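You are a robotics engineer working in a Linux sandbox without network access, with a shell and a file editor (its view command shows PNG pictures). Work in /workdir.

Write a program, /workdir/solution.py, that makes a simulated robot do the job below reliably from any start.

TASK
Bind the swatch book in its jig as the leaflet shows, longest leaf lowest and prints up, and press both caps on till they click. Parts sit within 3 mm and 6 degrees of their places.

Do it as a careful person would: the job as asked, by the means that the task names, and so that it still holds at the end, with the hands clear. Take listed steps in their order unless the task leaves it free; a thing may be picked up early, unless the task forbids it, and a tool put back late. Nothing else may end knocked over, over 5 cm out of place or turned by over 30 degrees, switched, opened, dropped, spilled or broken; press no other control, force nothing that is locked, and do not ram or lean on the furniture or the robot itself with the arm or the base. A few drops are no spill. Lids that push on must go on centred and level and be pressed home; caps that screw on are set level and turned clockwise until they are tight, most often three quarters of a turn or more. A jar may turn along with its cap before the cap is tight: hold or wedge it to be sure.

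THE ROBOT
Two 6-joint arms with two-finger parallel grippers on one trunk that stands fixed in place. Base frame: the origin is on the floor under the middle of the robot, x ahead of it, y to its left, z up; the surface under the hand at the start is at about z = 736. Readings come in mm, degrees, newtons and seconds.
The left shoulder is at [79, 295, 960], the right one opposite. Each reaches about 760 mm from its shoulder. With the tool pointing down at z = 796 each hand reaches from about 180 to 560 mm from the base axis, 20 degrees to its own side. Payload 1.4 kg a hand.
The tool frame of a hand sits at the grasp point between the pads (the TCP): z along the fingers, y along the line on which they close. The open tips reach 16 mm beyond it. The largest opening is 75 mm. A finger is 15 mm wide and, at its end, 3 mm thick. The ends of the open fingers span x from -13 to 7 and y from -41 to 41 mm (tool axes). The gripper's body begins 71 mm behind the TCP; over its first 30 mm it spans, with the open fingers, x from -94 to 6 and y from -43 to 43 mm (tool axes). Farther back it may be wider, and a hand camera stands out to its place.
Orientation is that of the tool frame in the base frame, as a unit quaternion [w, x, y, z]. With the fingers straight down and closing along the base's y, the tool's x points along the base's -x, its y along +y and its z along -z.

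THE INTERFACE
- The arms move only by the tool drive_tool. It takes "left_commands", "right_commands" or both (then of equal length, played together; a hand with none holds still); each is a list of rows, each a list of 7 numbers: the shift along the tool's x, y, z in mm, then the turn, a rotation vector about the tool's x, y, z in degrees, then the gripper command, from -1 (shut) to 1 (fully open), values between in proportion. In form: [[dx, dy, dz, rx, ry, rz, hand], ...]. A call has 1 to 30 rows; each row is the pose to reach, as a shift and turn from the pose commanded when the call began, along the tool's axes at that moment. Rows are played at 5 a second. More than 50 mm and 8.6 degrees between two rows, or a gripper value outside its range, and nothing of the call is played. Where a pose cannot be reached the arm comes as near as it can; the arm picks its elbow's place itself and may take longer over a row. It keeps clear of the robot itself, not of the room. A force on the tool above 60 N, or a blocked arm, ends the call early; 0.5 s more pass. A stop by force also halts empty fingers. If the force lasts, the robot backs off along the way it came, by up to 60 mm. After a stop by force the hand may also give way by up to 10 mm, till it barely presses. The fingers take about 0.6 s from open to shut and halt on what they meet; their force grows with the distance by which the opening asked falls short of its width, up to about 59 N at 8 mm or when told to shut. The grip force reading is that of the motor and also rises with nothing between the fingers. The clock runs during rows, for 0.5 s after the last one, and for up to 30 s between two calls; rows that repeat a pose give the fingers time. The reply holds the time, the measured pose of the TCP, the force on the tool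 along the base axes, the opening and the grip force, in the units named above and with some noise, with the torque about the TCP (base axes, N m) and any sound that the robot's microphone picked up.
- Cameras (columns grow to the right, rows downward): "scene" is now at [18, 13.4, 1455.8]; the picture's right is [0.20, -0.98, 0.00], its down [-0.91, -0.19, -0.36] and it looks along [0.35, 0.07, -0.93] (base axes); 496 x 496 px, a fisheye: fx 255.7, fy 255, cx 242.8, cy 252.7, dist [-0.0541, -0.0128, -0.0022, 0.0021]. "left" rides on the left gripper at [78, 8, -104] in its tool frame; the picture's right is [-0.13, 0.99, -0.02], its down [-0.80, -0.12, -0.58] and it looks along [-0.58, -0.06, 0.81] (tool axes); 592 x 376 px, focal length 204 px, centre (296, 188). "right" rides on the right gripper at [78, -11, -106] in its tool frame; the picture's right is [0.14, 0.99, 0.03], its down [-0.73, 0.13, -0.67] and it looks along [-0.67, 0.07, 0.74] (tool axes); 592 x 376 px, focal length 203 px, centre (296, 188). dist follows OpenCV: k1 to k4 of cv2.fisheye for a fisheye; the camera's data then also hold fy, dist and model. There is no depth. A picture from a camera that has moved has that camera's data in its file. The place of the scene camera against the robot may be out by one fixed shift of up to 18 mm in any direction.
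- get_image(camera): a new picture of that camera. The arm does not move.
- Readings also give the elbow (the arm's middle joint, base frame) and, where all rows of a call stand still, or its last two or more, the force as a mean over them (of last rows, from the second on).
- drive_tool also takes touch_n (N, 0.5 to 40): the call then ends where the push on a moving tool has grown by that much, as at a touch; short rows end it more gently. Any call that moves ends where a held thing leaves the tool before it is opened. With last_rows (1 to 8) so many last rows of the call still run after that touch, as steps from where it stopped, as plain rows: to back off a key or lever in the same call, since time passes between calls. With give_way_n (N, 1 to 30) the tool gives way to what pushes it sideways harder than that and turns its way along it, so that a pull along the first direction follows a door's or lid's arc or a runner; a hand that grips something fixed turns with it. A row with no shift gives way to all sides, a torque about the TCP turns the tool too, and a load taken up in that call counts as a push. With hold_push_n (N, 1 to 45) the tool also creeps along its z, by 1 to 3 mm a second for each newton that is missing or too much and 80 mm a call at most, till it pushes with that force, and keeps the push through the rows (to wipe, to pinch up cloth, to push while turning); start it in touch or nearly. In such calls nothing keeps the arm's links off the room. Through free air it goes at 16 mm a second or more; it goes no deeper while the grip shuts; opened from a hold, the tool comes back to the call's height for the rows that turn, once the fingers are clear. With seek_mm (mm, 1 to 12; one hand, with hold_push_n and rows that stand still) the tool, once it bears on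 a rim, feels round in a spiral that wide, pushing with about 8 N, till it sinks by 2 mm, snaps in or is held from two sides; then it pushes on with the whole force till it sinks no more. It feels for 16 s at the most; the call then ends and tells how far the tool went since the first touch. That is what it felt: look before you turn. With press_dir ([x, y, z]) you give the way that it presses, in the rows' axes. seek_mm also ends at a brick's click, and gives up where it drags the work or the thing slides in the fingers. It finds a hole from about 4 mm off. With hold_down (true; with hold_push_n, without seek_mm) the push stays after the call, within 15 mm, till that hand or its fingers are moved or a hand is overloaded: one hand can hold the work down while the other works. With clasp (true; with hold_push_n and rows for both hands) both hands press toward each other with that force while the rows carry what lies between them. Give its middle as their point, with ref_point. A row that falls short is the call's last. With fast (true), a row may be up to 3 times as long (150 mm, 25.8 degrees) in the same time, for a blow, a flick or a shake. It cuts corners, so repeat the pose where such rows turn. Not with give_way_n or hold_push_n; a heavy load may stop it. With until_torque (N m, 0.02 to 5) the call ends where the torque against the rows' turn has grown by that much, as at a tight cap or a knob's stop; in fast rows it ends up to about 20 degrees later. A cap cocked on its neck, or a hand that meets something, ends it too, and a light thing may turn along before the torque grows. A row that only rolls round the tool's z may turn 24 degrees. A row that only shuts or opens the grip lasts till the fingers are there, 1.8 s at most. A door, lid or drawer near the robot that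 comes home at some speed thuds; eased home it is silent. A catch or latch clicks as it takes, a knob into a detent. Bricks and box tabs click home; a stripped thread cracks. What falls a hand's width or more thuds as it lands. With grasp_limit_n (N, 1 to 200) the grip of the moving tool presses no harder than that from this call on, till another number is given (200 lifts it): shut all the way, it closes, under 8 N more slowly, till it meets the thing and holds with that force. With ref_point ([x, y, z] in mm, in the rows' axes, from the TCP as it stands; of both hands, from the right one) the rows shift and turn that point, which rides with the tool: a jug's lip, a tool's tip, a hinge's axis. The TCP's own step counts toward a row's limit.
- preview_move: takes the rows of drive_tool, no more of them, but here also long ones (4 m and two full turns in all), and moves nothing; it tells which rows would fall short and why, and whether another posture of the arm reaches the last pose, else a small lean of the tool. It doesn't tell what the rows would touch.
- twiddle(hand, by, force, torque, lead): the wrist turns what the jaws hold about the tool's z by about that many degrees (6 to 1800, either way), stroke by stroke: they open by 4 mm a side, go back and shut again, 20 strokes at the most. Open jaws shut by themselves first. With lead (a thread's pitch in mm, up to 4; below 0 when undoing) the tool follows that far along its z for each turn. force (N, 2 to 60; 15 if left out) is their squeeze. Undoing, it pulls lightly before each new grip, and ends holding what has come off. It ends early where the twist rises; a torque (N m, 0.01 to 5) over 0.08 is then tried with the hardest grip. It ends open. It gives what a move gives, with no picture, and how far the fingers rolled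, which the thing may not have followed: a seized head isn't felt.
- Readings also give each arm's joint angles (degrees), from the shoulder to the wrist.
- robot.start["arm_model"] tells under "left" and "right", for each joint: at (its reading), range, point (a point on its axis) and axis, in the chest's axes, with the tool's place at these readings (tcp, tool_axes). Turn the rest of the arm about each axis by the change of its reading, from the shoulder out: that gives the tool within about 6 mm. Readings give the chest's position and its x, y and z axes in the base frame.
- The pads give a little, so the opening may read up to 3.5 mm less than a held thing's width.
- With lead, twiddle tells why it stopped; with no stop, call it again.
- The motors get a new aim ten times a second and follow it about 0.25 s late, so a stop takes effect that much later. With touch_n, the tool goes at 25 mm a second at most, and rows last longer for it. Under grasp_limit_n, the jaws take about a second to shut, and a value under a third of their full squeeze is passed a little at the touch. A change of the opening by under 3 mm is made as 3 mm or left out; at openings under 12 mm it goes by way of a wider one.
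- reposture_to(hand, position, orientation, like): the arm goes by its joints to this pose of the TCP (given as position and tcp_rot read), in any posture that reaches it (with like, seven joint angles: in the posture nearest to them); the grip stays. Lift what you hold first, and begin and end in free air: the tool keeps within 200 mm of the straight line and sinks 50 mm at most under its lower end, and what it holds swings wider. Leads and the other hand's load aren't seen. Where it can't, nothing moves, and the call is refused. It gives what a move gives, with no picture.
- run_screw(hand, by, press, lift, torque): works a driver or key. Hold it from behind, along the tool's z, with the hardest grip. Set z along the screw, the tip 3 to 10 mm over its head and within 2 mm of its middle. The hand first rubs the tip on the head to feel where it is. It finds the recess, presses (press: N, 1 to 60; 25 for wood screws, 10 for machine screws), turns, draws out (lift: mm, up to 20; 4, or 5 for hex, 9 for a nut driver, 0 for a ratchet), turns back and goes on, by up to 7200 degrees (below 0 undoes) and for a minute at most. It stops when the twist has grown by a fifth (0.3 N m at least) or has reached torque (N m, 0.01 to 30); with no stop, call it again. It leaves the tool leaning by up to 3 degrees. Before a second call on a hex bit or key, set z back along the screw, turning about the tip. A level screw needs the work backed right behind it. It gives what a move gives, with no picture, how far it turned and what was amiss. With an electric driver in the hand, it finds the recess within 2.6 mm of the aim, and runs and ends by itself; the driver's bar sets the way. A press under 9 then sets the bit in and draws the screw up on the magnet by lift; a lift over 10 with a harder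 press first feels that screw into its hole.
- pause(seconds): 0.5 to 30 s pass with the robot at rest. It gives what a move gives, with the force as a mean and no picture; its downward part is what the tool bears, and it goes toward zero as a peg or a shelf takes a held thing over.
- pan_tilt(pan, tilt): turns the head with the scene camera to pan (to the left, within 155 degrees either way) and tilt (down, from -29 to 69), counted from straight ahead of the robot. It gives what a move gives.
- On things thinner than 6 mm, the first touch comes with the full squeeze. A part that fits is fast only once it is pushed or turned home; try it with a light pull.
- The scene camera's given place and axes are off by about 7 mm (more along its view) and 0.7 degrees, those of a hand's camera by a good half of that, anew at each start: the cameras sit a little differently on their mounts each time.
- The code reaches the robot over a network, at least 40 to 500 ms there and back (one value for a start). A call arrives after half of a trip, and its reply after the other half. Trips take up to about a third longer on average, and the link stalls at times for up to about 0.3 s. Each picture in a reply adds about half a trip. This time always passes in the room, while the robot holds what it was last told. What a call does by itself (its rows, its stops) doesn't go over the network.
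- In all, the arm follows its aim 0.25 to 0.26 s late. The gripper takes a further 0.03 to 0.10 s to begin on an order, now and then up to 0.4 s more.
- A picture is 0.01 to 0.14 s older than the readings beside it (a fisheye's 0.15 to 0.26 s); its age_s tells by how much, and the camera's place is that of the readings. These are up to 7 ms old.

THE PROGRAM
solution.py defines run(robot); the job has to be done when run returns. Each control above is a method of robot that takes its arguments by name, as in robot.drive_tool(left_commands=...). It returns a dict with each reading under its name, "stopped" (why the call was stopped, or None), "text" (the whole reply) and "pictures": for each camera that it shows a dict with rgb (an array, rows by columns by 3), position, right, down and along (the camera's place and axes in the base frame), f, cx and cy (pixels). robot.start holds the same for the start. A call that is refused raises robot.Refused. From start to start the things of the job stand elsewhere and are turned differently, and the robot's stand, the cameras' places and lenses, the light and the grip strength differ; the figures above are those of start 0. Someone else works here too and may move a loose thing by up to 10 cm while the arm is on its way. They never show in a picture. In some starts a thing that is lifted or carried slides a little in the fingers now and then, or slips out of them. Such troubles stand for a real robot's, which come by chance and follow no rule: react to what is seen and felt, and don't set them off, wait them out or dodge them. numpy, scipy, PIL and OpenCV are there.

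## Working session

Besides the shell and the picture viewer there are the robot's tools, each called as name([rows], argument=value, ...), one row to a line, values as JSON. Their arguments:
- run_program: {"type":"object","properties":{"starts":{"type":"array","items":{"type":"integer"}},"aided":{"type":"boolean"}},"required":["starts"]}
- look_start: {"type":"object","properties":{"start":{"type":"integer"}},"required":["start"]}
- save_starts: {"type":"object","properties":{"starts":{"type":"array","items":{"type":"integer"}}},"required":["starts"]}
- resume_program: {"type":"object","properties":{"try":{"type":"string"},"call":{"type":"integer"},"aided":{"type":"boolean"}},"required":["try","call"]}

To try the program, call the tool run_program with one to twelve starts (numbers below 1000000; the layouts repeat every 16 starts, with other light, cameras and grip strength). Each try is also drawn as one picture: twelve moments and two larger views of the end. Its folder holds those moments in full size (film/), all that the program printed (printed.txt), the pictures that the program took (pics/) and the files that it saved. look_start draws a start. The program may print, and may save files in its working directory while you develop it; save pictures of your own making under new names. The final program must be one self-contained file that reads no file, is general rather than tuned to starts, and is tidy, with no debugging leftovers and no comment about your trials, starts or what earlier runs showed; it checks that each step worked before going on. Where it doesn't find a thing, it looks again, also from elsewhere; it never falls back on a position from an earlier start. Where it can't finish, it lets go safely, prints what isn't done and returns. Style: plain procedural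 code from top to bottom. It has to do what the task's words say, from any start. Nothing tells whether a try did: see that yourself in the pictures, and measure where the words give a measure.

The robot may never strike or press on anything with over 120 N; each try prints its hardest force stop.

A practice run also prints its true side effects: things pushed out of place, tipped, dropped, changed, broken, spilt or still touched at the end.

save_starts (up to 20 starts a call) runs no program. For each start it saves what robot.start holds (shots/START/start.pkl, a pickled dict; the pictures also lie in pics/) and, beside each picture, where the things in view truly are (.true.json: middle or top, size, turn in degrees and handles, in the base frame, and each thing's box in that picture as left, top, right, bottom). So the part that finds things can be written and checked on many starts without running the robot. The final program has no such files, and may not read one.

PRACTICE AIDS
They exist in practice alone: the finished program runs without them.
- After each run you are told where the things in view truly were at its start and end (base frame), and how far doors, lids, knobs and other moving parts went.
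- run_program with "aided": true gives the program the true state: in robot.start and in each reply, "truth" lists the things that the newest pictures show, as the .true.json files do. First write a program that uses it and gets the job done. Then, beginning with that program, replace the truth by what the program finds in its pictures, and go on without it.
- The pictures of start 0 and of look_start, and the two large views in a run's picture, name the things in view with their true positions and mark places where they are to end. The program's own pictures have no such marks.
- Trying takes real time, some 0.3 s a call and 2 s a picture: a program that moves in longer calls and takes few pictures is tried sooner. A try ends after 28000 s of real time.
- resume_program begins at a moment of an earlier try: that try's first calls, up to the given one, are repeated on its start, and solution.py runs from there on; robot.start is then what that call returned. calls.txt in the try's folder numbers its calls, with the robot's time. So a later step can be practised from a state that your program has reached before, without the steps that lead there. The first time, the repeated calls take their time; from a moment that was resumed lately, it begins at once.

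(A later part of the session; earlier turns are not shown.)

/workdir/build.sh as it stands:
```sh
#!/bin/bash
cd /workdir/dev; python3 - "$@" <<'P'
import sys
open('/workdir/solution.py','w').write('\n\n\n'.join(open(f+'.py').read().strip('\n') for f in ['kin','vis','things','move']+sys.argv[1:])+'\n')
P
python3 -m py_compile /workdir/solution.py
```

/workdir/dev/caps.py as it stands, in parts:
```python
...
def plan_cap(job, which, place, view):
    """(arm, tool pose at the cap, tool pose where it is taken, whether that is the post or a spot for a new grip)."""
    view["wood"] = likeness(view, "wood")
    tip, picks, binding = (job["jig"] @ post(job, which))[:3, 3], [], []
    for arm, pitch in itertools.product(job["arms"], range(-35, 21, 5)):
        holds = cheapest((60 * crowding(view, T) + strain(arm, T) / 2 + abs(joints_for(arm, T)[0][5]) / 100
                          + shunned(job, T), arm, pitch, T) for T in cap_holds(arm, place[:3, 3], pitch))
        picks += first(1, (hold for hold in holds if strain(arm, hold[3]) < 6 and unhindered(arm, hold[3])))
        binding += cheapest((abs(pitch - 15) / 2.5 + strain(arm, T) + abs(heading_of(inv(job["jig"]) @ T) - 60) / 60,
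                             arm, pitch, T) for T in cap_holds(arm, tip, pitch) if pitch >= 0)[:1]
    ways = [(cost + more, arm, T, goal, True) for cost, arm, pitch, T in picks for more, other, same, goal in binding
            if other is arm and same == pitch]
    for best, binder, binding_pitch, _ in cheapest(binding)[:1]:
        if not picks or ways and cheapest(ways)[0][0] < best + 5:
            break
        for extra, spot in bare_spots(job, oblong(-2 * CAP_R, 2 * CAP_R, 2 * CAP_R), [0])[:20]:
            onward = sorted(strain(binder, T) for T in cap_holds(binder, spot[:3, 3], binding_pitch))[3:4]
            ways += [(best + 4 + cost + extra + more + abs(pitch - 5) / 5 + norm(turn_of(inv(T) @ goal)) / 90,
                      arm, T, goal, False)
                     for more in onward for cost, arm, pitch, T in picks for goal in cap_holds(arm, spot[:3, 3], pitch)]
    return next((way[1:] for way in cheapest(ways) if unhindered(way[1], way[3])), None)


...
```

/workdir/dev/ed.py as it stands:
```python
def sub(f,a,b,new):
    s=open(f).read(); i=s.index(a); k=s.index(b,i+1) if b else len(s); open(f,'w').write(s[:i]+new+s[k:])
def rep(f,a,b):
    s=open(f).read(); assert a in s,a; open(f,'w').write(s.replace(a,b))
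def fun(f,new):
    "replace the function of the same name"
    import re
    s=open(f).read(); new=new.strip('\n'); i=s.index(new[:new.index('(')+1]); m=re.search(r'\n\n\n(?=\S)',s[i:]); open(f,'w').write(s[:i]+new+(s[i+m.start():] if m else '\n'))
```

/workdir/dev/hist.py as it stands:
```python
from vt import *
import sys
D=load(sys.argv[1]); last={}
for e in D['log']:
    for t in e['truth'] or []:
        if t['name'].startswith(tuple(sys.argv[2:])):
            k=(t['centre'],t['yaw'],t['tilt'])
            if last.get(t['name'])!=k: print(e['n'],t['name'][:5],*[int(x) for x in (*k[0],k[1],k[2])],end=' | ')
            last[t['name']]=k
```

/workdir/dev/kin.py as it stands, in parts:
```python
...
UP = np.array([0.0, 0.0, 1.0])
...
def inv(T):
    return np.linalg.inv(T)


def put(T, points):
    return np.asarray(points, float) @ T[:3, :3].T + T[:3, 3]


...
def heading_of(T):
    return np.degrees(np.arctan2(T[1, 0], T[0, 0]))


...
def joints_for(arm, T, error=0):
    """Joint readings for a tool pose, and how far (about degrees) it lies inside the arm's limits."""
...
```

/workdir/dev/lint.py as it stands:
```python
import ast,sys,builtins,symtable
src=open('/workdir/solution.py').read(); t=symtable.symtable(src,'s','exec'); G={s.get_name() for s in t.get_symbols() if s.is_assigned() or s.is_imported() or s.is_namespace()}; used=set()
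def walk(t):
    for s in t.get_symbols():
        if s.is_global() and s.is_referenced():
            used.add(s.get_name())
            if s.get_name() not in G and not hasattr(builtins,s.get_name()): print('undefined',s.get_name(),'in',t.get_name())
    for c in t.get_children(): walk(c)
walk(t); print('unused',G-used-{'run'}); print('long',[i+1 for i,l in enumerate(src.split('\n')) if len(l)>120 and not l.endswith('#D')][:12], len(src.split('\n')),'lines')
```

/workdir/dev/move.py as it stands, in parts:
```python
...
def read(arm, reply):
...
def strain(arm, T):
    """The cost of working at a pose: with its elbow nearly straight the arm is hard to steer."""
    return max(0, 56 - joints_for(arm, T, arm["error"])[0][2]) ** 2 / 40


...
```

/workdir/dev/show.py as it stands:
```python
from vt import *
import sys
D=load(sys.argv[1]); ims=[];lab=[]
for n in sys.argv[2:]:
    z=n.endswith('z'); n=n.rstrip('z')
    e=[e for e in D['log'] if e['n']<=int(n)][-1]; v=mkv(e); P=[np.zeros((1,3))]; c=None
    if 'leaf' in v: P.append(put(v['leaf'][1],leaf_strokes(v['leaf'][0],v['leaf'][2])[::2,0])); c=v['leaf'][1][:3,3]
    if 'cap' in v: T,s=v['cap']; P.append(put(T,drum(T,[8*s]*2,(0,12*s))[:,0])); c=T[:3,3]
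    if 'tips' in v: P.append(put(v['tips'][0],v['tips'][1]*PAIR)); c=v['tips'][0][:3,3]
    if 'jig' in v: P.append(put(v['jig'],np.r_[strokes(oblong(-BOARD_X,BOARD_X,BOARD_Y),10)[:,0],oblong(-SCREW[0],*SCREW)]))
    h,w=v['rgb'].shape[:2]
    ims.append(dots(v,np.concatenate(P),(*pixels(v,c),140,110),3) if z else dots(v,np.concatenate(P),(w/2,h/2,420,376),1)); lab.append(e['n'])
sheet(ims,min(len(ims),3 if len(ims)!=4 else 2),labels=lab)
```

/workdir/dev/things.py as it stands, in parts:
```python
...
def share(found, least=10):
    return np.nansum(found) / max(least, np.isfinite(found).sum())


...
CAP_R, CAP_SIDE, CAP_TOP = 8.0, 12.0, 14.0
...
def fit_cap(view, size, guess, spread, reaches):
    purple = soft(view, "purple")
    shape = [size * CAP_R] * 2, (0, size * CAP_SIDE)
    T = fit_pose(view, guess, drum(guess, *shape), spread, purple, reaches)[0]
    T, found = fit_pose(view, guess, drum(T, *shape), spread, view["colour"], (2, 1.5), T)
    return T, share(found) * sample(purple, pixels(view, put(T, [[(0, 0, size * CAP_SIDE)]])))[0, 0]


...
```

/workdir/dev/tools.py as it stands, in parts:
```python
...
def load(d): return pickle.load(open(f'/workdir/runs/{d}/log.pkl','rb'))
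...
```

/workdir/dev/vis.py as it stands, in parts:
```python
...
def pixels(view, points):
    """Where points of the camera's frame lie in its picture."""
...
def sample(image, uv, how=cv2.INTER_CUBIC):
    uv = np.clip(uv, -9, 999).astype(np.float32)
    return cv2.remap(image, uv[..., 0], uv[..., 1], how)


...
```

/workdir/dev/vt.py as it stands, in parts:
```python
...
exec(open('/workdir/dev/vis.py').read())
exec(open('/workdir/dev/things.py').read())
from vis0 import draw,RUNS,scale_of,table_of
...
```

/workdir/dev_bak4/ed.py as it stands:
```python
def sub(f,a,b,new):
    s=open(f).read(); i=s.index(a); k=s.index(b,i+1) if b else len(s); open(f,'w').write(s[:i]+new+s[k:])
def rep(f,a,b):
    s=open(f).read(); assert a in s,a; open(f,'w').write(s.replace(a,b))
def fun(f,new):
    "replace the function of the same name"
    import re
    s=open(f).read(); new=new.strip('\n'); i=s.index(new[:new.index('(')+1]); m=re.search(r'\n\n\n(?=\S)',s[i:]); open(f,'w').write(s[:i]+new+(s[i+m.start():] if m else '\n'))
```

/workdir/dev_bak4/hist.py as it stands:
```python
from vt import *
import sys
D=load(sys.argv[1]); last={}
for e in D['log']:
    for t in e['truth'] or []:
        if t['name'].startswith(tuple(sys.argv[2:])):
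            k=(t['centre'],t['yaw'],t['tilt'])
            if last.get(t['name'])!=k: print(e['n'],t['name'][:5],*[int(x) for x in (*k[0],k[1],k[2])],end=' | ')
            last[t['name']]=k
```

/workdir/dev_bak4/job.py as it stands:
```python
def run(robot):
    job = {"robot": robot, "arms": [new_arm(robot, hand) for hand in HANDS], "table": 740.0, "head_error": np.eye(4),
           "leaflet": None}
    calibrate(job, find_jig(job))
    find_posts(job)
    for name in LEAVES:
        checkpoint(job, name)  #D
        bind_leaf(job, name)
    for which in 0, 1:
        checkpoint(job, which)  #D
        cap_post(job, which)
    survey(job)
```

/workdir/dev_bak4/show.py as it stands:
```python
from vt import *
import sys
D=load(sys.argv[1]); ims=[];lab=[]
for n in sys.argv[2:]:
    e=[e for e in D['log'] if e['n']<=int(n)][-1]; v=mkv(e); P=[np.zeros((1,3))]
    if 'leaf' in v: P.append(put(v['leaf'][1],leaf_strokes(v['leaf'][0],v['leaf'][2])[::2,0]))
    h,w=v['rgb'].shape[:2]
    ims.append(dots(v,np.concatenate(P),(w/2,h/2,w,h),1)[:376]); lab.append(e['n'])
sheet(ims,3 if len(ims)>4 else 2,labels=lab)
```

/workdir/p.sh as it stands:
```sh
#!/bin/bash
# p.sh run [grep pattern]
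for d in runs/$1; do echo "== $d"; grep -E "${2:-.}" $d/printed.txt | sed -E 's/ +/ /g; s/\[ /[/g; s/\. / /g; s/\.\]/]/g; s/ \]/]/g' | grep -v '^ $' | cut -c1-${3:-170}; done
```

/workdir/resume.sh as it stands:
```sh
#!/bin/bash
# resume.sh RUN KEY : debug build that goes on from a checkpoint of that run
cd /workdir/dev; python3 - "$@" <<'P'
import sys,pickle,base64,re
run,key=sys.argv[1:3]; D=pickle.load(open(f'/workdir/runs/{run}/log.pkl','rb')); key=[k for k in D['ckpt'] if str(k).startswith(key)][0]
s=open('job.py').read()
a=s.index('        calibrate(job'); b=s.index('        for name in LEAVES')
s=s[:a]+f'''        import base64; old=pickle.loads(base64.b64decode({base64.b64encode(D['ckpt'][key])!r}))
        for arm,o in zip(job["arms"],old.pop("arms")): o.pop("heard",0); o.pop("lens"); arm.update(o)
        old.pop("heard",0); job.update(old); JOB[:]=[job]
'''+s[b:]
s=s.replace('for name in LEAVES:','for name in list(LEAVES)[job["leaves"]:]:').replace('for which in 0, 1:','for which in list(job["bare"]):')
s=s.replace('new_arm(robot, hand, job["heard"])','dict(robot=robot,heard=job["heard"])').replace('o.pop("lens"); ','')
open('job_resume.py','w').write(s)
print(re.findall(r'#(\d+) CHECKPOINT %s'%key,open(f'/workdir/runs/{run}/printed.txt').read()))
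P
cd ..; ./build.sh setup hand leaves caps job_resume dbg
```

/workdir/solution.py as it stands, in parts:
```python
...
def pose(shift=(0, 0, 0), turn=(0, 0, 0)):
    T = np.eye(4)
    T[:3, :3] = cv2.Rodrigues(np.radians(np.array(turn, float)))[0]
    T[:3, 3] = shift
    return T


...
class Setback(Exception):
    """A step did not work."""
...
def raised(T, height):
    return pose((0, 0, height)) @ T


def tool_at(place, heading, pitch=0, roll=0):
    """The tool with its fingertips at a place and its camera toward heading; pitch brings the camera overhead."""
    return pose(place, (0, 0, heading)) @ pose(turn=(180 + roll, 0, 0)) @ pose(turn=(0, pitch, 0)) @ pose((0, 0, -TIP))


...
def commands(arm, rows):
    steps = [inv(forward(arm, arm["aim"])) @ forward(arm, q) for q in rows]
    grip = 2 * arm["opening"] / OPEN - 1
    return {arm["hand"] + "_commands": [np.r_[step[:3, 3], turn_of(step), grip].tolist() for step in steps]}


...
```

```bash
cd /workdir; ./p.sh 028_start11 . 130 | grep -v hover
```

```text
== runs/028_start11
#0 CHECKPOINT 1
#3 scene caps [(0.95, array([500., 108])), (0.86, array([750., -248])), (0.44, array([496., -90])), (0.38, array([452., -104])), (
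#6 found cap 1 [755.8 -256.4 749.1 -0.1 -0.2 -0]
#22 cap quality 0.0222
#22 SETBACK not where it was expected
cap: not where it was expected
#27 found cap 1 [752 -258.7 747.4 -0.2 -0.2 -0]
#42 hook [2.2 7.5 -6.6 -0.7 0.1 0.2] [0.0, -0.2, 3.7]
#44 drawn 44 [11.5, 0.1, -4.9]
#50 found cap 1 [703.2 -251.7 750.2 -0.2 -0.1 -0]
#59 hook [-0.5 4.2 -2.8 -0.2 -0.1 0] [-0.7, -0.7, 4.2]
#61 drawn 61 [11.2, 1.3, -4.7]
#67 found cap 1 [641.3 -252 746.9 -0.1 -0 0]
#70 spots 42
#70 plan right [633.5 -252 766.5 0 150 0] [380.5 7.2 769.4 0 150 0] False
#84 high 1.86 [-1.1 -0.9 -1.5 -0.5 0.2 0.1] 0 0.5
#85 width 16 16.9
#87 held cap [4.4 -0.1 20.9 -174.2 -0.1 42.9]
#98 found cap 1 [391.6 13.1 749.9 -0 0.1 0]
#98 plan left [395.4 14.5 771.1 28.7 -162.7 3.8] [507.4 92.6 816.8 -148.4 -85.7 -19.5] True
#107 high -4.32 [0.5 2.8 4.6 -0.2 0.1 -0.2] 0 0.5
#116 high 2.27 [-0.6 -0.9 -2.6 0.7 -0.5 -0.2] 0 -1
#117 width 16 16.9
#119 held cap [-0.6 0.5 24.1 177.9 0.4 21.8]
#123 tips [95.38 -4.69] 0.594 True
#162 entered [-0.3 -0.2 -4.2 0.2 -0.6 -0]
#166 on post 1 [-1 0.5 -1.5 0.2 0.2 -0]
#178 cap quality 0.024
#178 SETBACK not where it was expected
cap: not where it was expected
#182 on post 1 [1.1 1.7 -0.8 0.2 0.1 0]
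#200 cap quality 0.00194
#200 SETBACK not where it was expected
cap: not where it was expected
#205 on post 1 [-0 2.4 -1.7 -0 0.3 -0]
#215 cap quality 0.00238
#215 SETBACK not where it was expected
cap: not where it was expected
#219 on post 1 [1 -1.5 -1.3 0.2 0.2 0]
#236 cap quality 0.00624
#236 SETBACK not where it was expected
cap: not where it was expected
#240 on post 1 [-0.3 4.6 -1.4 0.1 0.2 0]
#257 cap quality -0.00199
#257 SETBACK not where it was expected
cap: not where it was expected
#262 on post 1 [-1 -0.3 -1 0.1 0.2 -0]
#278 cap quality 0.0557
#278 SETBACK not where it was expected
cap: not where it was expected
#282 on post 1 [2.3 3.2 -0.9 0.1 0.1 0]
#293 cap quality 0.153
#293 SETBACK not where it was expected
cap: not where it was expected
#298 on post 1 [1.3 5.3 -1.3 0.1 0.2 -0]
#312 touch [-0.4 -0.9 -0.5 0 -0.4 0.1] [1.2, -1.0, 2.8] left [495 106.6 815.9 128.9 125.6 0]
#313 press 8 [0.4, -0.7, 7.5]
#314 REPLY ['heard: snap']
#314 press 14 [3.1, -2.1, 12.9]
#315 cap quality 0.385
#315 SETBACK not where it was expected
cap: not where it was expected
#319 on post 1 [-1.3 4.8 -2 0.2 0.1 -0]
The book is bound, and both caps have clicked.
#326 inspect
#331 inspect posts
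```

```bash
cd /workdir/dev; python3 -W ignore show.py 028_start11 22z 42z 178z 200z 312z 315z; python3 -W ignore hist.py 028_start11 back; ../p.sh 028_start11 . 130; cd ..; ./p.sh 028_start11 '#1[2-7].*hover' 100
```

```text
6 back  481 2 776 -97 0 | 182 back  480 3 776 -96 0 | 205 back  479 3 776 -95 0 | 219 back  480 4 776 -96 0 | 240 back  478 4 776 -94 0 | 262 back  478 3 776 -95 0 | 282 back  476 5 776 -94 0 | 298 back  474 7 776 -93 0 | 315 back  474 6 776 -92 0 | 319 back  468 7 776 -92 0 | == runs/028_start11
== runs/028_start11
#16 hover [-1.8 25.1 -7.3 -1.7 0.2 -0.1] taps 3 elbow 62
#17 hover [2.2 30.5 -8.4 -2.7 1.5 1.3] taps 0 elbow 61
#129 hover [1.1 -0.6 5.6 -1 0.4 0.2] taps 3 elbow 54
#136 hover [2 -1.7 6.1 -1.6 0.4 0.1] taps 6 elbow 54
#145 hover [-1.1 -1.7 2.8 -1.6 1.4 -0.1] taps 7 elbow 54
#151 hover [1.6 -2.9 7 -0.7 -0.3 0.2] taps 3 elbow 50
#155 hover [1.3 -3.7 6.7 -0.7 -0.2 0.1] taps 3 elbow 50
#160 hover [-1 -1.3 4.3 -0.1 0.5 -0.2] taps 4 elbow 50
#175 hover [0.9 3.5 -10.9 -1.2 0 0] taps 2 elbow 53
#176 hover [-0.7 3.4 -10.6 -1.3 -0.4 -0] taps 0 elbow 53grep: runs/028_start11/printed.txt: No such file or directory
```

View /workdir/pics/a.png

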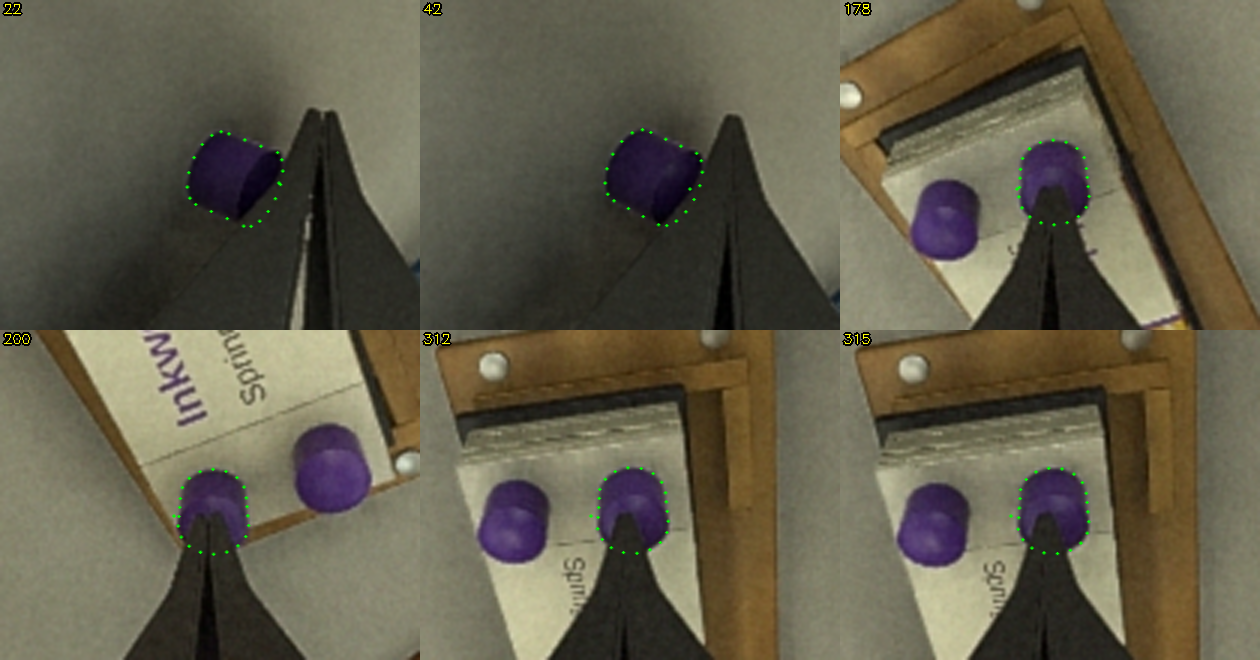

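```bash
cd /workdir/dev; python3 - <<'P'
from ed import *
rep('things.py','return T, share(found) * sample(purple, pixels(view, put(T, [[(0, 0, size * CAP_SIDE)]])))[0, 0]','return T, share(found) * sample(purple, pixels(view, put(T, [[UP, size * CAP_SIDE * UP]]))).max()')
import glob,re,numpy as np
R=[]
for f in glob.glob('../runs/02[2-9]*/printed.txt'):
    R+=[(int(b),int(a)) for a,b in re.findall(r'taps (\d+) elbow (\d+)',open(f).read())]
R=np.array(R)
for lo in range(30,150,10):
    m=(R[:,0]>=lo)&(R[:,0]<lo+10)
    if m.any(): print(lo,m.sum(),R[m,1].mean().round(1),(R[m,1]>4).mean().round(2))
import pickle
np.set_printoptions(precision=2,suppress=True,linewidth=170)
D=pickle.load(open('../runs/028_start11/log.pkl','rb'))
for n,h,q,need,kick,rest,after in D['taps']:
    if 125<n<161: print(n,q[2:].round(0),need[3:],kick[3:],after-q)
P
```

```text
30 2 2.5 0.5
40 12 2.2 0.08
50 96 2.1 0.09
60 17 1.3 0.0
70 4 1.5 0.0
80 6 0.2 0.0
90 1 1.0 0.0
100 3 1.3 0.0
110 6 1.2 0.0
120 3 1.0 0.0
127 [ 54.  70. -12.  82.] [-0.25  0.36  0.  ] [-1.42  2.14  0.  ] [-0.   -0.32  0.33 -0.18  0.45  0.  ]
128 [ 54.  70. -12.  82.] [-0.34 -0.1   0.  ] [-1.65 -1.92  0.  ] [-0.12  0.04 -0.01 -0.17 -0.1  -0.01]
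129 [ 54.  70. -12.  82.] [-0.18 -0.32  0.  ] [-1.44 -2.36  0.  ] [-0.08 -0.01  0.03 -0.12 -0.49  0.  ]
131 [ 54.  70. -12.  82.] [-0.   0.6  0. ] [0.   2.56 0.  ] [ 0.15 -0.35  0.49 -0.25  0.72  0.07]
132 [ 54.  69. -12.  82.] [-0.16  0.37  0.21] [-1.44  2.01  1.97] [ 0.02 -0.03  0.59 -0.49  0.39  0.3 ]
133 [ 55.  69. -11.  83.] [-0.17  0.   -0.  ] [-1.25  0.    0.  ] [-0.09 -0.09  0.12 -0.48 -0.   -0.  ]
134 [ 55.  68. -11.  83.] [ 0.19 -0.22 -0.  ] [ 2.06 -2.03  0.  ] [ 0.    0.14 -0.2   0.58  0.    0.  ]
135 [ 55.  69. -11.  83.] [-0.22 -0.22 -0.  ] [-1.14 -2.18  0.  ] [ 0.08  0.02 -0.   -0.11 -0.19  0.  ]
136 [ 55.  69. -11.  83.] [-0.09  0.19 -0.  ] [-0.96  1.64  0.  ] [-0.03  0.08 -0.28  0.14  0.28 -0.01]
138 [ 54.  69. -11.  82.] [ 0.13 -0.32 -0.  ] [ 1.74 -2.41  0.  ] [-0.02 -0.29 -0.15  0.66 -0.21  0.04]
139 [ 54.  70. -12.  82.] [-0.4  -0.17 -0.22] [-1.73 -2.19 -1.8 ] [-0.09 -0.14  0.23 -0.15 -0.11 -0.19]
140 [ 54.  70. -12.  82.] [-0.46 -0.31 -0.  ] [-2.03 -2.52  0.  ] [ 0.12 -0.09  0.53 -0.77 -0.2  -0.01]
141 [ 54.  69. -12.  82.] [-0.13  0.22 -0.  ] [-1.16  1.65  0.  ] [ 0.03  0.07 -0.09 -0.47  0.22 -0.01]
142 [ 54.  69. -12.  82.] [0.43 0.09 0.  ] [2.12 1.39 0.  ] [-0.12  0.07 -0.08  0.18  0.19  0.  ]
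143 [ 54.  69. -12.  82.] [ 0.3  -0.44 -0.  ] [ 2.03 -2.77  0.  ] [ 0.1   0.05 -0.14  0.79 -0.38  0.  ]
144 [ 54.  70. -12.  82.] [-0.36  0.22  0.  ] [-1.42  1.58  0.  ] [-0.04 -0.02  0.04 -0.05  0.08  0.01]
145 [ 54.  70. -12.  82.] [-0.36  0.   -0.  ] [-1.62  0.    0.  ] [ 0.01 -0.06  0.17 -0.55  0.   -0.01]
149 [ 50.  73. -13.  82.] [0.21 0.59 0.24] [1.64 2.42 1.97] [-0.16 -0.55  0.84  0.03  0.68  0.29]
150 [ 50.  73. -12.  82.] [-0.53 -0.56 -0.24] [-1.84 -3.01 -1.86] [ 0.03  0.03 -0.1  -0.02 -0.61 -0.5 ]
151 [ 50.  73. -13.  82.] [-0.42  0.15  0.3 ] [-1.83  1.47  2.04] [ 0.   -0.01  0.01 -0.48  0.13  0.19]
153 [ 50.  72. -13.  82.] [0.39 0.49 0.  ] [2.13 2.18 0.  ] [ 0.06 -0.16 -0.12  1.02  0.54  0.12]
154 [ 50.  73. -12.  82.] [-0.53  0.11  0.  ] [-2.    1.39  0.  ] [ 0.12 -0.09  0.1  -0.31  0.09  0.  ]
155 [ 50.  73. -12.  82.] [-0.28  0.36  0.21] [-1.66  1.89  1.94] [-0.06 -0.08  0.74 -0.78  0.29  0.32]
157 [ 50.  73. -12.  82.] [-0.08 -0.31 -0.21] [-1.06 -2.49 -1.62] [ 0.05 -0.31  0.4  -0.26 -0.22 -0.03]
158 [ 51.  72. -12.  82.] [-0.14  0.   -0.  ] [-1.06  0.    0.  ] [ 0.01  0.01 -0.1  -0.2  -0.   -0.1 ]
159 [ 51.  72. -12.  82.] [ 0.14  0.09 -0.  ] [1.42 1.4  0.  ] [ 0.02 -0.09  0.17 -0.14  0.09  0.11]
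160 [ 51.  72. -12.  82.] [ 0.15  0.   -0.  ] [1.62 0.   0.  ] [-0.04  0.13 -0.18  0.31 -0.01 -0.1 ]
```

```bash
cd /workdir/dev; python3 - <<'P'
from ed import *
rep('move.py','max(0, 56 - joints_for(arm, T, arm["error"])[0][2]) ** 2 / 40','max(0, 62 - joints_for(arm, T, arm["error"])[0][2]) ** 2 / 60')
rep('caps.py','range(-35, 21, 5)','range(-35, 31, 5)')
rep('caps.py','abs(pitch - 15) / 2.5 + strain(arm, T) + abs(heading_of(inv(job["jig"]) @ T) - 60) / 60','abs(pitch - 15) / 5 + strain(arm, T) + abs(heading_of(inv(job["jig"]) @ T) - 60) / 90')
rep('caps.py','strain(arm, hold[3]) < 6','strain(arm, hold[3]) < 7')
P
cd ..; ./build.sh setup hand leaves caps job dbg && python3 dev/lint.py
```

```text
unused set()
long [522, 1156, 1224, 1399, 1413, 1481, 1582, 1586, 1588, 1592, 1597, 1603] 1625 lines
```

run_program(starts=[1602,1605,1608,1615], aided=true)

```text
start 1602: the program ran to its end; ended at 683 s after 572 calls; force stops 0; side effects: none; picture: runs/029_start1602/film.png
truly, at the start (base frame, mm): floral swatch leaf middle [289.0, 464.0, 757.0], turned -73.0 degrees; striped swatch leaf middle [372.0, -198.0, 759.0], turned 75.0 degrees; spotted swatch leaf middle [376.0, 493.0, 754.0], turned -72.0 degrees; zigzag swatch leaf middle [202.0, 438.0, 750.0], turned -75.0 degrees; title cover middle [465.0, -223.0, 759.0], turned 68.0 degrees; post cap middle [443.0, 72.0, 744.0], turned -15.0 degrees; post cap middle [281.0, 13.0, 744.0], turned 123.0 degrees; long leaf rest middle [346.0, 455.0, 746.0], turned -108.0 degrees; short leaf rest middle [417.0, -210.0, 747.0], turned -105.0 degrees; back cover middle [371.0, 123.0, 760.0], turned -83.0 degrees
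truly, at the end (base frame, mm): floral swatch leaf middle [370.0, 126.0, 750.0], turned -83.0 degrees; striped swatch leaf middle [368.0, 143.0, 754.0], turned -83.0 degrees; spotted swatch leaf middle [366.0, 161.0, 758.0], turned -83.0 degrees; zigzag swatch leaf middle [195.0, 439.0, 741.0], turned -67.0 degrees; title cover middle [465.0, -223.0, 759.0], turned 68.0 degrees; long leaf rest middle [350.0, 455.0, 746.0], turned -109.0 degrees; short leaf rest middle [416.0, -210.0, 747.0], turned -105.0 degrees; back cover middle [371.0, 123.0, 760.0], turned -83.0 degrees

start 1605: the program ran to its end; ended at 1110 s after 597 calls; force stops 0; side effects: none; picture: runs/029_start1605/film.png
truly, at the start (base frame, mm): floral swatch leaf middle [328.0, 395.0, 759.0], turned -92.0 degrees; striped swatch leaf middle [291.0, -244.0, 758.0], turned 78.0 degrees; spotted swatch leaf middle [424.0, 392.0, 759.0], turned -92.0 degrees; zigzag swatch leaf middle [234.0, 398.0, 759.0], turned -110.0 degrees; title cover middle [374.0, -262.0, 758.0], turned 90.0 degrees; post cap middle [619.0, -208.0, 743.0], turned -4.0 degrees; post cap middle [529.0, 33.0, 743.0], turned -134.0 degrees; long leaf rest middle [328.0, 395.0, 747.0], turned -92.0 degrees; back cover middle [390.0, 52.0, 759.0], turned -85.0 degrees; short leaf rest middle [334.0, -253.0, 746.0], turned -102.0 degrees; leaflet middle [685.0, 116.0, 870.0], turned -90.0 degrees
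truly, at the end (base frame, mm): floral swatch leaf middle [389.0, 54.0, 749.0], turned -85.0 degrees; striped swatch leaf middle [388.0, 72.0, 753.0], turned -85.0 degrees; spotted swatch leaf middle [386.0, 89.0, 757.0], turned -85.0 degrees; zigzag swatch leaf middle [384.0, 106.0, 761.0], turned -85.0 degrees; title cover middle [383.0, 124.0, 765.0], turned -85.0 degrees; post cap middle [366.0, 147.0, 775.0], turned 167.0 degrees; post cap middle [394.0, 149.0, 775.0], turned 107.0 degrees; long leaf rest middle [331.0, 392.0, 747.0], turned -91.0 degrees; short leaf rest middle [329.0, -254.0, 746.0], turned -102.0 degrees

start 1608: the program ran to its end; ended at 1445 s after 666 calls; force stops 0; side effects: none; picture: runs/029_start1608/film.png
truly, at the start (base frame, mm): floral swatch leaf middle [493.0, 255.0, 761.0], turned -102.0 degrees; striped swatch leaf middle [477.0, -331.0, 760.0], turned 72.0 degrees; spotted swatch leaf middle [577.0, 237.0, 761.0], turned -102.0 degrees; zigzag swatch leaf middle [409.0, 274.0, 761.0], turned -102.0 degrees; title cover middle [556.0, -381.0, 760.0], turned -131.0 degrees; post cap middle [582.0, -497.0, 745.0], turned -155.0 degrees; post cap middle [548.0, -194.0, 745.0], turned -3.0 degrees; short leaf rest middle [519.0, -355.0, 748.0], turned -126.0 degrees; long leaf rest middle [493.0, 255.0, 748.0], turned -102.0 degrees
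truly, at the end (base frame, mm): floral swatch leaf middle [470.0, -59.0, 751.0], turned -88.0 degrees; striped swatch leaf middle [469.0, -42.0, 755.0], turned -88.0 degrees; spotted swatch leaf middle [468.0, -25.0, 758.0], turned -88.0 degrees; zigzag swatch leaf middle [468.0, -8.0, 762.0], turned -88.0 degrees; title cover middle [467.0, 8.0, 766.0], turned -88.0 degrees; post cap middle [453.0, 32.0, 776.0], turned -87.0 degrees; post cap middle [480.0, 33.0, 776.0], turned 7.0 degrees; short leaf rest middle [515.0, -355.0, 748.0], turned -127.0 degrees; long leaf rest middle [493.0, 255.0, 748.0], turned -102.0 degrees

start 1615: the program ran to its end; ended at 1022 s after 514 calls; force stops 0; side effects: none; picture: runs/029_start1615/film.png
truly, at the start (base frame, mm): floral swatch leaf middle [529.0, 156.0, 757.0], turned -70.0 degrees; striped swatch leaf middle [421.0, -378.0, 757.0], turned 73.0 degrees; spotted swatch leaf middle [613.0, 187.0, 757.0], turned -70.0 degrees; zigzag swatch leaf middle [444.0, 126.0, 757.0], turned -70.0 degrees; title cover middle [510.0, -408.0, 757.0], turned -108.0 degrees; post cap middle [389.0, -105.0, 741.0], turned -170.0 degrees; short leaf rest middle [465.0, -391.0, 744.0], turned -107.0 degrees; long leaf rest middle [529.0, 156.0, 744.0], turned -70.0 degrees
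truly, at the end (base frame, mm): floral swatch leaf middle [533.0, -104.0, 751.0], turned -93.0 degrees; striped swatch leaf middle [534.0, -85.0, 755.0], turned -93.0 degrees; spotted swatch leaf middle [421.0, -206.0, 736.0], turned -80.0 degrees; zigzag swatch leaf middle [444.0, 126.0, 757.0], turned -70.0 degrees; title cover middle [510.0, -409.0, 757.0], turned -107.0 degrees; post cap middle [598.0, -326.0, 741.0], turned -83.0 degrees; post cap middle [389.0, -105.0, 741.0], turned -170.0 degrees; short leaf rest middle [465.0, -392.0, 744.0], turned -107.0 degrees
```

```bash
cd /workdir/dev; python3 -W ignore score.py '029*'
```

```text
029_start1602 L2 FAIL  #569 setbacks [('483', 'the arm fell short'), ('503', 'the arm fell short'), ('514', 'the arm fell short'), ('525', 'the arm fell short'), ('536', 'the arm fell short'), ('547', 'the arm fell short')]  dips 10 picks 11/5 
     1.6,0.6,0 1.0,0.5,0 1.4,0.3,0 280.4,136.2,16 -427.2,-51.1,151 caps [-26.0, -26.0] moved {'long ': 4, 'short': 1, 'back ': 0}
029_start1605 L5 BOUND  #594 setbacks [('182', 'not where it was expec')]  dips 7 picks 16/11 
     -0.5,-0.1,0 0.1,-0.7,0 -0.3,-0.1,0 -0.6,0.4,0 -0.0,-0.2,0 caps [6.0, 6.0] moved {'long ': 4, 'short': 5, 'back ': 1}
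029_start1608 L8 BOUND  #662 setbacks []  dips 11 picks 18/10 
     0.6,-0.1,0 0.7,0.3,0 0.9,0.7,0 1.0,0.1,0 0.1,0.6,0 caps [5.0, 5.0] moved {'short': 4, 'long ': 0, 'back ': 1}
029_start1615 L15 FAIL  #511 setbacks [('135', 'not where it was expec'), ('332', 'the fingers did not ge'), ('364', 'the fingers did not ge'), ('390', 'the fingers did not ge'), ('421', 'the fingers did not ge'), ('452', 'the fingers did not ge')]  dips 2 picks 28/6 
     0.4,-0.9,0 0.7,-0.9,0 -144.8,105.6,13 169.1,100.0,23 -380.5,6.1,-14 caps [-31.0, -31.0] moved {'short': 1, 'back ': 3, 'long ': 0}
```

```bash
cd /workdir; ./p.sh 029_start1602 . 150 | grep -v hover | awk -F'[# ]' '$2>=60 && $2<=515' | head -70; ./p.sh 029_start1615 . 130 | awk -F'[# ]' '$2>=230 && $2<=345' | head -60
```

```text
#61 high -2.09 [-0.1 -1.2 2.1 1.8 0.4 0.4] 2.44 0.5
#66 high -2.63 [-1.8 -3.1 2.3 0.2 0.1 0.1] 2.44 -0.544
#76 high -0.255 [0.4 0.1 0.4 0.7 0.7 0.1] 2.44 -1.86
#77 width 54 54.9
#79 held [-0.5 0.3 0.5 -0.2 0.1 0.4]
#82 tips [96.87 0.14] 0.542 True
#94 entered [0.3 0.4 -6.5 -0.7 -0.7 -0.1]
#96 down -0.898
#100 bound floral leaf 0.921 [0.1 0.4 -1.3 0 -0.1 -0.1] 1.02
#100 tips [96.54 0.11] 0.713 True
#100 CHECKPOINT striped leaf
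#103 scene striped leaf [(1.26, array([357., -273])), (1.0, array([403., -87])), (0.78, array([352., -298])), (0.73, array([410., -62])), (0.6, array(
#106 found striped leaf 0.988 [349.8 -272.1 762.6 -2.4 -1.2 -103]
#109 spots 109
#115 take right [-32.7 0 10.8 179.3 0 15.7] 0.973 [350.3 -270.9 762.9 -1.4 -0.6 -103.1]
#120 high -1.72 [0.7 1.6 1.9 -0.2 0.1 -0.2] 2.44 0.5
#126 high -0.162 [-0 0.4 0.2 0.1 -0.1 -0.1] 2.44 -0.359
#127 width 53.8 54.9
#129 held [-0.2 -0.4 0.3 0.1 -0.5 -0.4]
#138 found striped leaf 0.988 [230.1 -4.2 739.4 1.1 -0.4 112.4]
#162 take left [-44.1 0 10.5 178.5 0 23.5] 0.972 [230.4 -4.1 747 0.4 -0.5 112.4]
#168 high 4.04 [-1.9 -0.1 -4.7 -0.6 -0 0.1] 3.29 0.5
#176 high 4.48 [-0.2 -0.1 -4.8 -1.2 -1.1 -0.2] 3.29 2
#181 high 3.65 [-0.1 -1.2 -3.8 0 0.1 -0.1] 3.29 3.5
#182 width 53.8 54.8
#184 held [0.4 0.5 -3.4 -0.3 0.2 0.6]
#187 tips [92.53 -1.16] 0.391 True
#198 entered [0.8 0.3 -0.7 -0 -4.6 -0.1]
#200 entered [1.8 0.6 -1.1 0 -7.9 -0.2] again
#203 tips [92.4 0.46] 0.25 True
#218 entered [0.1 0.6 -0.5 -0.9 -4.8 0]
#221 tips [96.83 -0.06] 0 True
#234 entered [-1.4 0.1 -0.3 -1 -2.9 0]
#237 tips [96.76 -0.13] 0 True
#255 entered [1.6 0.5 -0.5 -1.8 -4.3 -0.2]
#257 entered [1.5 0.4 -0.3 -1.2 -8.4 -0.2] again
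#260 tips [96.78 0.02] 0.662 False
#276 entered [-0.1 1.6 -1.2 -1.4 -2 0.6]
#278 entered [-0.2 1.6 -1.7 -0.9 -4.2 0.2] again
#281 tips [97.02 -0.04] 0 False
#295 entered [-0.5 -0.5 -0.6 -1.1 -3.4 0.6]
#297 entered [-0.9 -0.5 -1 -1.9 -3.6 1.4] again
#300 tips [92.98 1.49] 0 False
#311 entered [-3.5 0.3 -0.6 -1.4 -6.1 0.2]
#313 entered [-3.6 0.2 -0.6 -1.3 -8.3 0.2] again
#316 tips [95.74 0.18] 0 False
#326 entered [4.4 0.9 -6.9 -1.1 -1.4 0]
#328 down -1.47
#333 bound striped leaf 0.875 [3.8 0 -0.2 0.2 -0.1 -0.2] 1.01
#333 tips [96.72 -0.13] 0.776 True
#333 CHECKPOINT spotted leaf
#336 scene spotted leaf [(0.98, array([349., 551])), (0.69, array([414., 409])), (0.64, array([330., 569])), (0.54, array([473., 442])), (0.49, array(
#339 found spotted leaf 0.888 [348.2 570.5 750.4 -0.8 0.7 113]
#342 take left [-41.4 0 11 179.8 0 7.9] 0.833 [349.8 570.8 752 1.6 3.9 112.7]
#351 high -2.36 [-0 -1.1 2.5 -2.5 2.7 -0.2] 1.57 0.5
#360 high 1.13 [-1.4 -0.4 -1.1 -0.9 3.7 -0.4] 1.57 -0.679
#361 width 53.8 54.6
#363 held [0.7 0 -3.5 1.1 1.1 -0.6]
#366 tips [96.71 0.12] 0.618 True
#379 entered [-0.1 0.5 -5.5 -0.1 0 -0]
#381 down -1.18
#385 bound spotted leaf 0.777 [0.1 0.3 -1.5 -0.6 2.6 0.3] 1.01
#385 tips [96.77 0.02] 0.708 True
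#385 CHECKPOINT zigzag leaf
#388 scene zigzag leaf [(0.65, array([218., 365])), (0.63, array([194., 479])), (0.49, array([242., 350])), (0.44, array([264., 390])), (0.38, array([
#402 found zigzag leaf 0.95 [164.3 489 749.7 -0.8 -3.4 114.6]
#479 spots 228
#483 REPLY ["left hand out of reach, approached as far as the arm can: row 16 (row 16: the arm would meet the robot's body; short by 4.0 mm and 1.0 de
#483 SETBACK the arm fell short
#503 REPLY ["left hand out of reach, approached as far as the arm can: row 20 (row 20: the arm would meet the robot's body; short by 3.0 mm and 8.0 de
#233 hover [1.2 -1.6 13 0.1 -2.9 0.1] taps 7 elbow 58
#242 hover [1.4 -3.8 15.5 -0.7 -3.1 -0.1] taps 7 elbow 58
#248 hover [-0.3 -7.9 3.8 -1.1 3 0] taps 3 elbow 55
#251 hover [1.4 -2 6.1 0.8 -0.5 -0.6] taps 2 elbow 55
#252 hover [0.8 -1.4 6.2 0.8 -0.4 -0] taps 0 elbow 55
#254 entered [0.1 0 -0.6 0.3 -0.5 -0.1]
#256 entered [0.4 -0.7 -4.8 0.1 0.4 -0.2] again
#258 down 1.65
#258 hover [0.5 -0.7 -0 -0.5 -0.9 0.3] taps 0 elbow 59
#262 bound striped leaf 0.922 [0.6 -0.5 0.4 -0.9 -0.2 0.2] 1.07
#262 tips [114.39 12.55] 0.671 True
#262 CHECKPOINT spotted leaf
#265 scene spotted leaf [(1.04, array([590., 240])), (0.93, array([658., 91])), (0.68, array([591., 268])), (0.62, array([666., 66
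#268 found spotted leaf 0.93 [596.4 246.1 763.9 1.1 0.2 108.7]
#271 spots 119
#275 take left [-22.2 0 8.7 173.9 -0 -46.6] 0.93 [597.3 242.3 765.3 -0.2 -0.2 108.7]
#279 hover [-6.8 1.4 -7.9 -0.9 -0.2 0.9] taps 1 elbow 46
#281 high 5.44 [-3.3 1 -4.4 -1 0.2 0.8] 4.2 0.5
#284 hover [-11 6.1 -14.9 -1.3 -0.4 1] taps 0 elbow 42
#288 hover [-7.4 2.6 -10.9 -0.9 -0.3 0.5] taps 1 elbow 44
#290 high 3.46 [-1.8 0.8 -2.9 -0.5 -0.3 0.2] 4.2 2
#291 width 56.8 58
#293 held [-0.2 -0.2 -3.3 0.5 -0.3 -0.5]
#305 found spotted leaf 0.819 [408.1 -147.2 735.4 -1.1 0.9 98.9]
#308 take right [-41.4 0 10.8 179.8 0 7.9] 0.819 [409 -146.3 737.7 -0.8 0.6 99]
#312 hover [-0.7 8.7 -11.6 -1.4 -0.5 0.4] taps 1 elbow 109
#314 high 2.73 [0 2 -2.7 0.7 -0 0.2] 1.57 0.5
#318 hover [-1 9.6 -12.7 -2.8 -0.1 -0.1] taps 1 elbow 111
#320 high 3.1 [-0.4 2.3 -3.1 -0.9 0.4 0.1] 1.57 1.87
#325 hover [-2 8.7 -11.2 -2 -0.3 -0] taps 2 elbow 110
#329 hover [1.8 8.8 -12.5 -2.2 0.8 -0] taps 3 elbow 110
#330 hover [0.2 8.1 -12 -1.9 0.3 0] taps 0 elbow 110
#332 high 2.87 [-0.6 2.4 -2.9 -0.4 0.4 0.2] 1.57 3.37
#332 SETBACK the fingers did not get into place
#334 found spotted leaf 0.847 [409.9 -149.7 737.8 0.3 0.2 98.7]
#337 take right [-51.4 0 10.8 179.8 0 7.9] 0.86 [409.1 -146.5 738 -0.8 0.3 99.3]
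#342 hover [-0.4 8.5 -11.1 -1.2 -0.1 0.1] taps 2 elbow 109
#345 hover [1.2 9 -11.6 -1.2 0.4 0.1] taps 2 elbow 109
```

```bash
cd /workdir; ./p.sh 029_start1602 . 420 | awk -F'[# ]' '$2>=479 && $2<=515' ; cd dev; python3 -W ignore show.py 029_start1602 187z 203z 221z 187 221 260
```

```text
#479 spots 228
#483 REPLY ["left hand out of reach, approached as far as the arm can: row 16 (row 16: the arm would meet the robot's body; short by 4.0 mm and 1.0 degrees)"]
#483 SETBACK the arm fell short
#503 REPLY ["left hand out of reach, approached as far as the arm can: row 20 (row 20: the arm would meet the robot's body; short by 3.0 mm and 8.0 degrees)"]
#503 SETBACK the arm fell short
#514 REPLY ["left hand out of reach, approached as far as the arm can: row 2 (row 2: the arm would meet the robot's body; short by 5.0 mm and 3.0 degrees)"]
#514 SETBACK the arm fell short
```

View /workdir/pics/a.png

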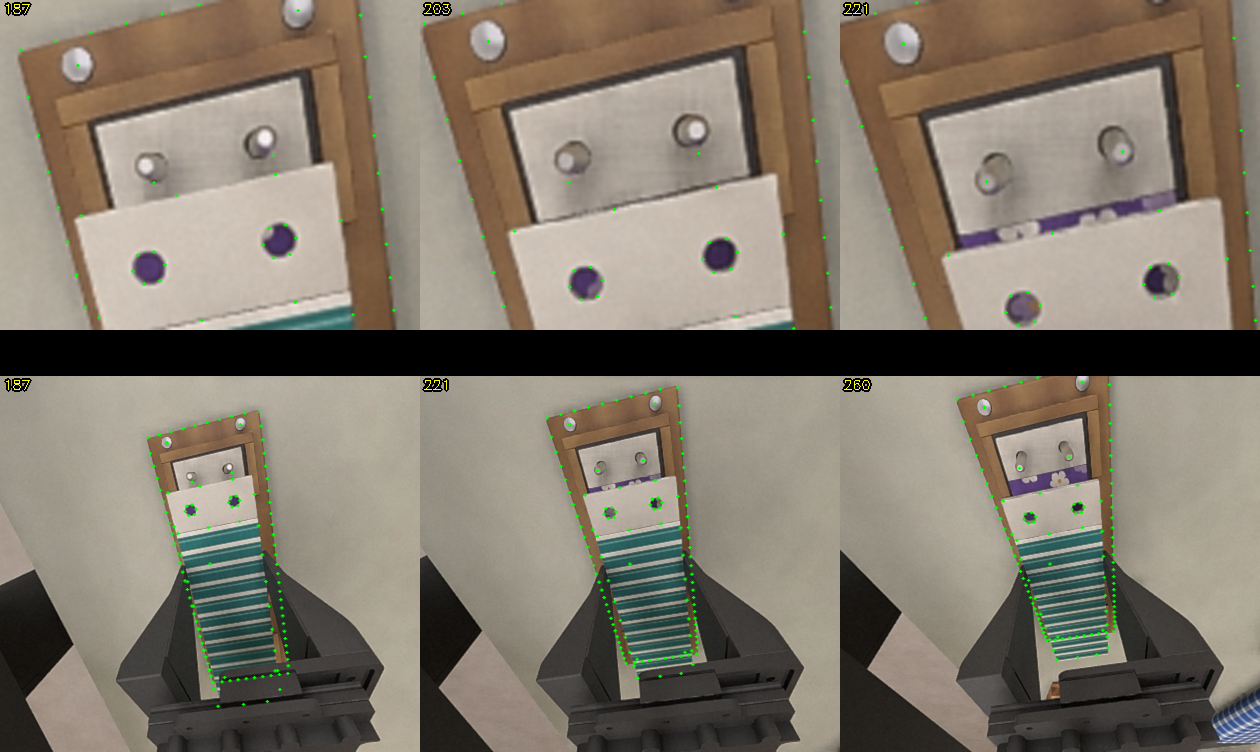

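View /workdir/runs/029_start1602/film.png

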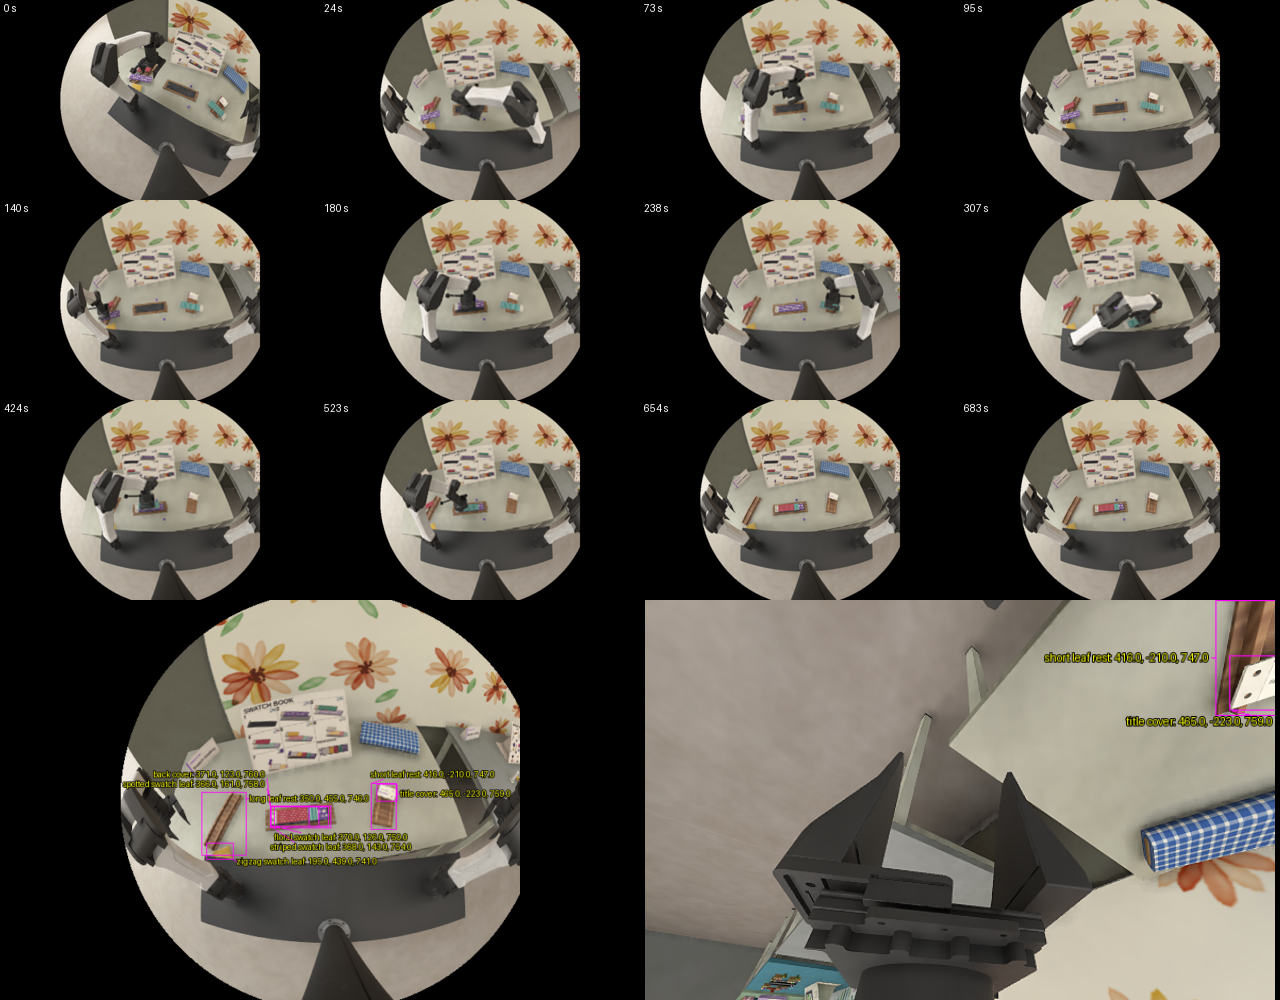

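```bash
cd /workdir; ./resume.sh 029_start1602 zig; cat >> solution.py <<'E'

def bind_leaf(job,name):
    import builtins
    place=pose((164.3,489,745),(0,0,114.6)); arm=job["arms"][0]
    def ok(T):
        text=arm["robot"].preview_move(**commands(arm,[joints_for(arm,T,arm["error"])[0]]))["text"]
        return '.' if "no clear posture" not in text or "other arm" in text else 'x'
    for back in 20,30,40,50:
        for pitch in range(-30,31,10):
            T=place@tool_at((-back,0,-4.6),0,pitch)
            print(back,pitch,''.join(ok(raised(T,h)) for h in (-8,0,15,30,45,70,110)),''.join(ok(pose((-8,0,h))@T) for h in (-8,0,15,30,45,70,110)),''.join(ok(pose((20,20,h))@T) for h in (30,45,70,110)),joints_for(arm,T,arm["error"])[0].round(),round(joints_for(arm,T,arm["error"])[1]))
    raise Setback('x')
E
```

```text
['385']
```

resume_program(try="029_start1602", call=385, aided=true)

```text
start 1602: the program ran to its end; ended at 678 s after 507 calls; force stops 0; side effects: none; picture: runs/030_start1602/film.png
truly, at the start (base frame, mm): floral swatch leaf middle [289.0, 464.0, 757.0], turned -73.0 degrees; striped swatch leaf middle [372.0, -198.0, 759.0], turned 75.0 degrees; spotted swatch leaf middle [376.0, 493.0, 754.0], turned -72.0 degrees; zigzag swatch leaf middle [202.0, 438.0, 750.0], turned -75.0 degrees; title cover middle [465.0, -223.0, 759.0], turned 68.0 degrees; post cap middle [443.0, 72.0, 744.0], turned -15.0 degrees; post cap middle [281.0, 13.0, 744.0], turned 123.0 degrees; long leaf rest middle [346.0, 455.0, 746.0], turned -108.0 degrees; short leaf rest middle [417.0, -210.0, 747.0], turned -105.0 degrees; back cover middle [371.0, 123.0, 760.0], turned -83.0 degrees
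truly, at the end (base frame, mm): floral swatch leaf middle [370.0, 126.0, 750.0], turned -83.0 degrees; striped swatch leaf middle [368.0, 143.0, 754.0], turned -83.0 degrees; spotted swatch leaf middle [366.0, 161.0, 758.0], turned -83.0 degrees; zigzag swatch leaf middle [195.0, 439.0, 741.0], turned -67.0 degrees; title cover middle [465.0, -223.0, 759.0], turned 68.0 degrees; long leaf rest middle [350.0, 455.0, 746.0], turned -109.0 degrees; short leaf rest middle [416.0, -210.0, 747.0], turned -105.0 degrees
```

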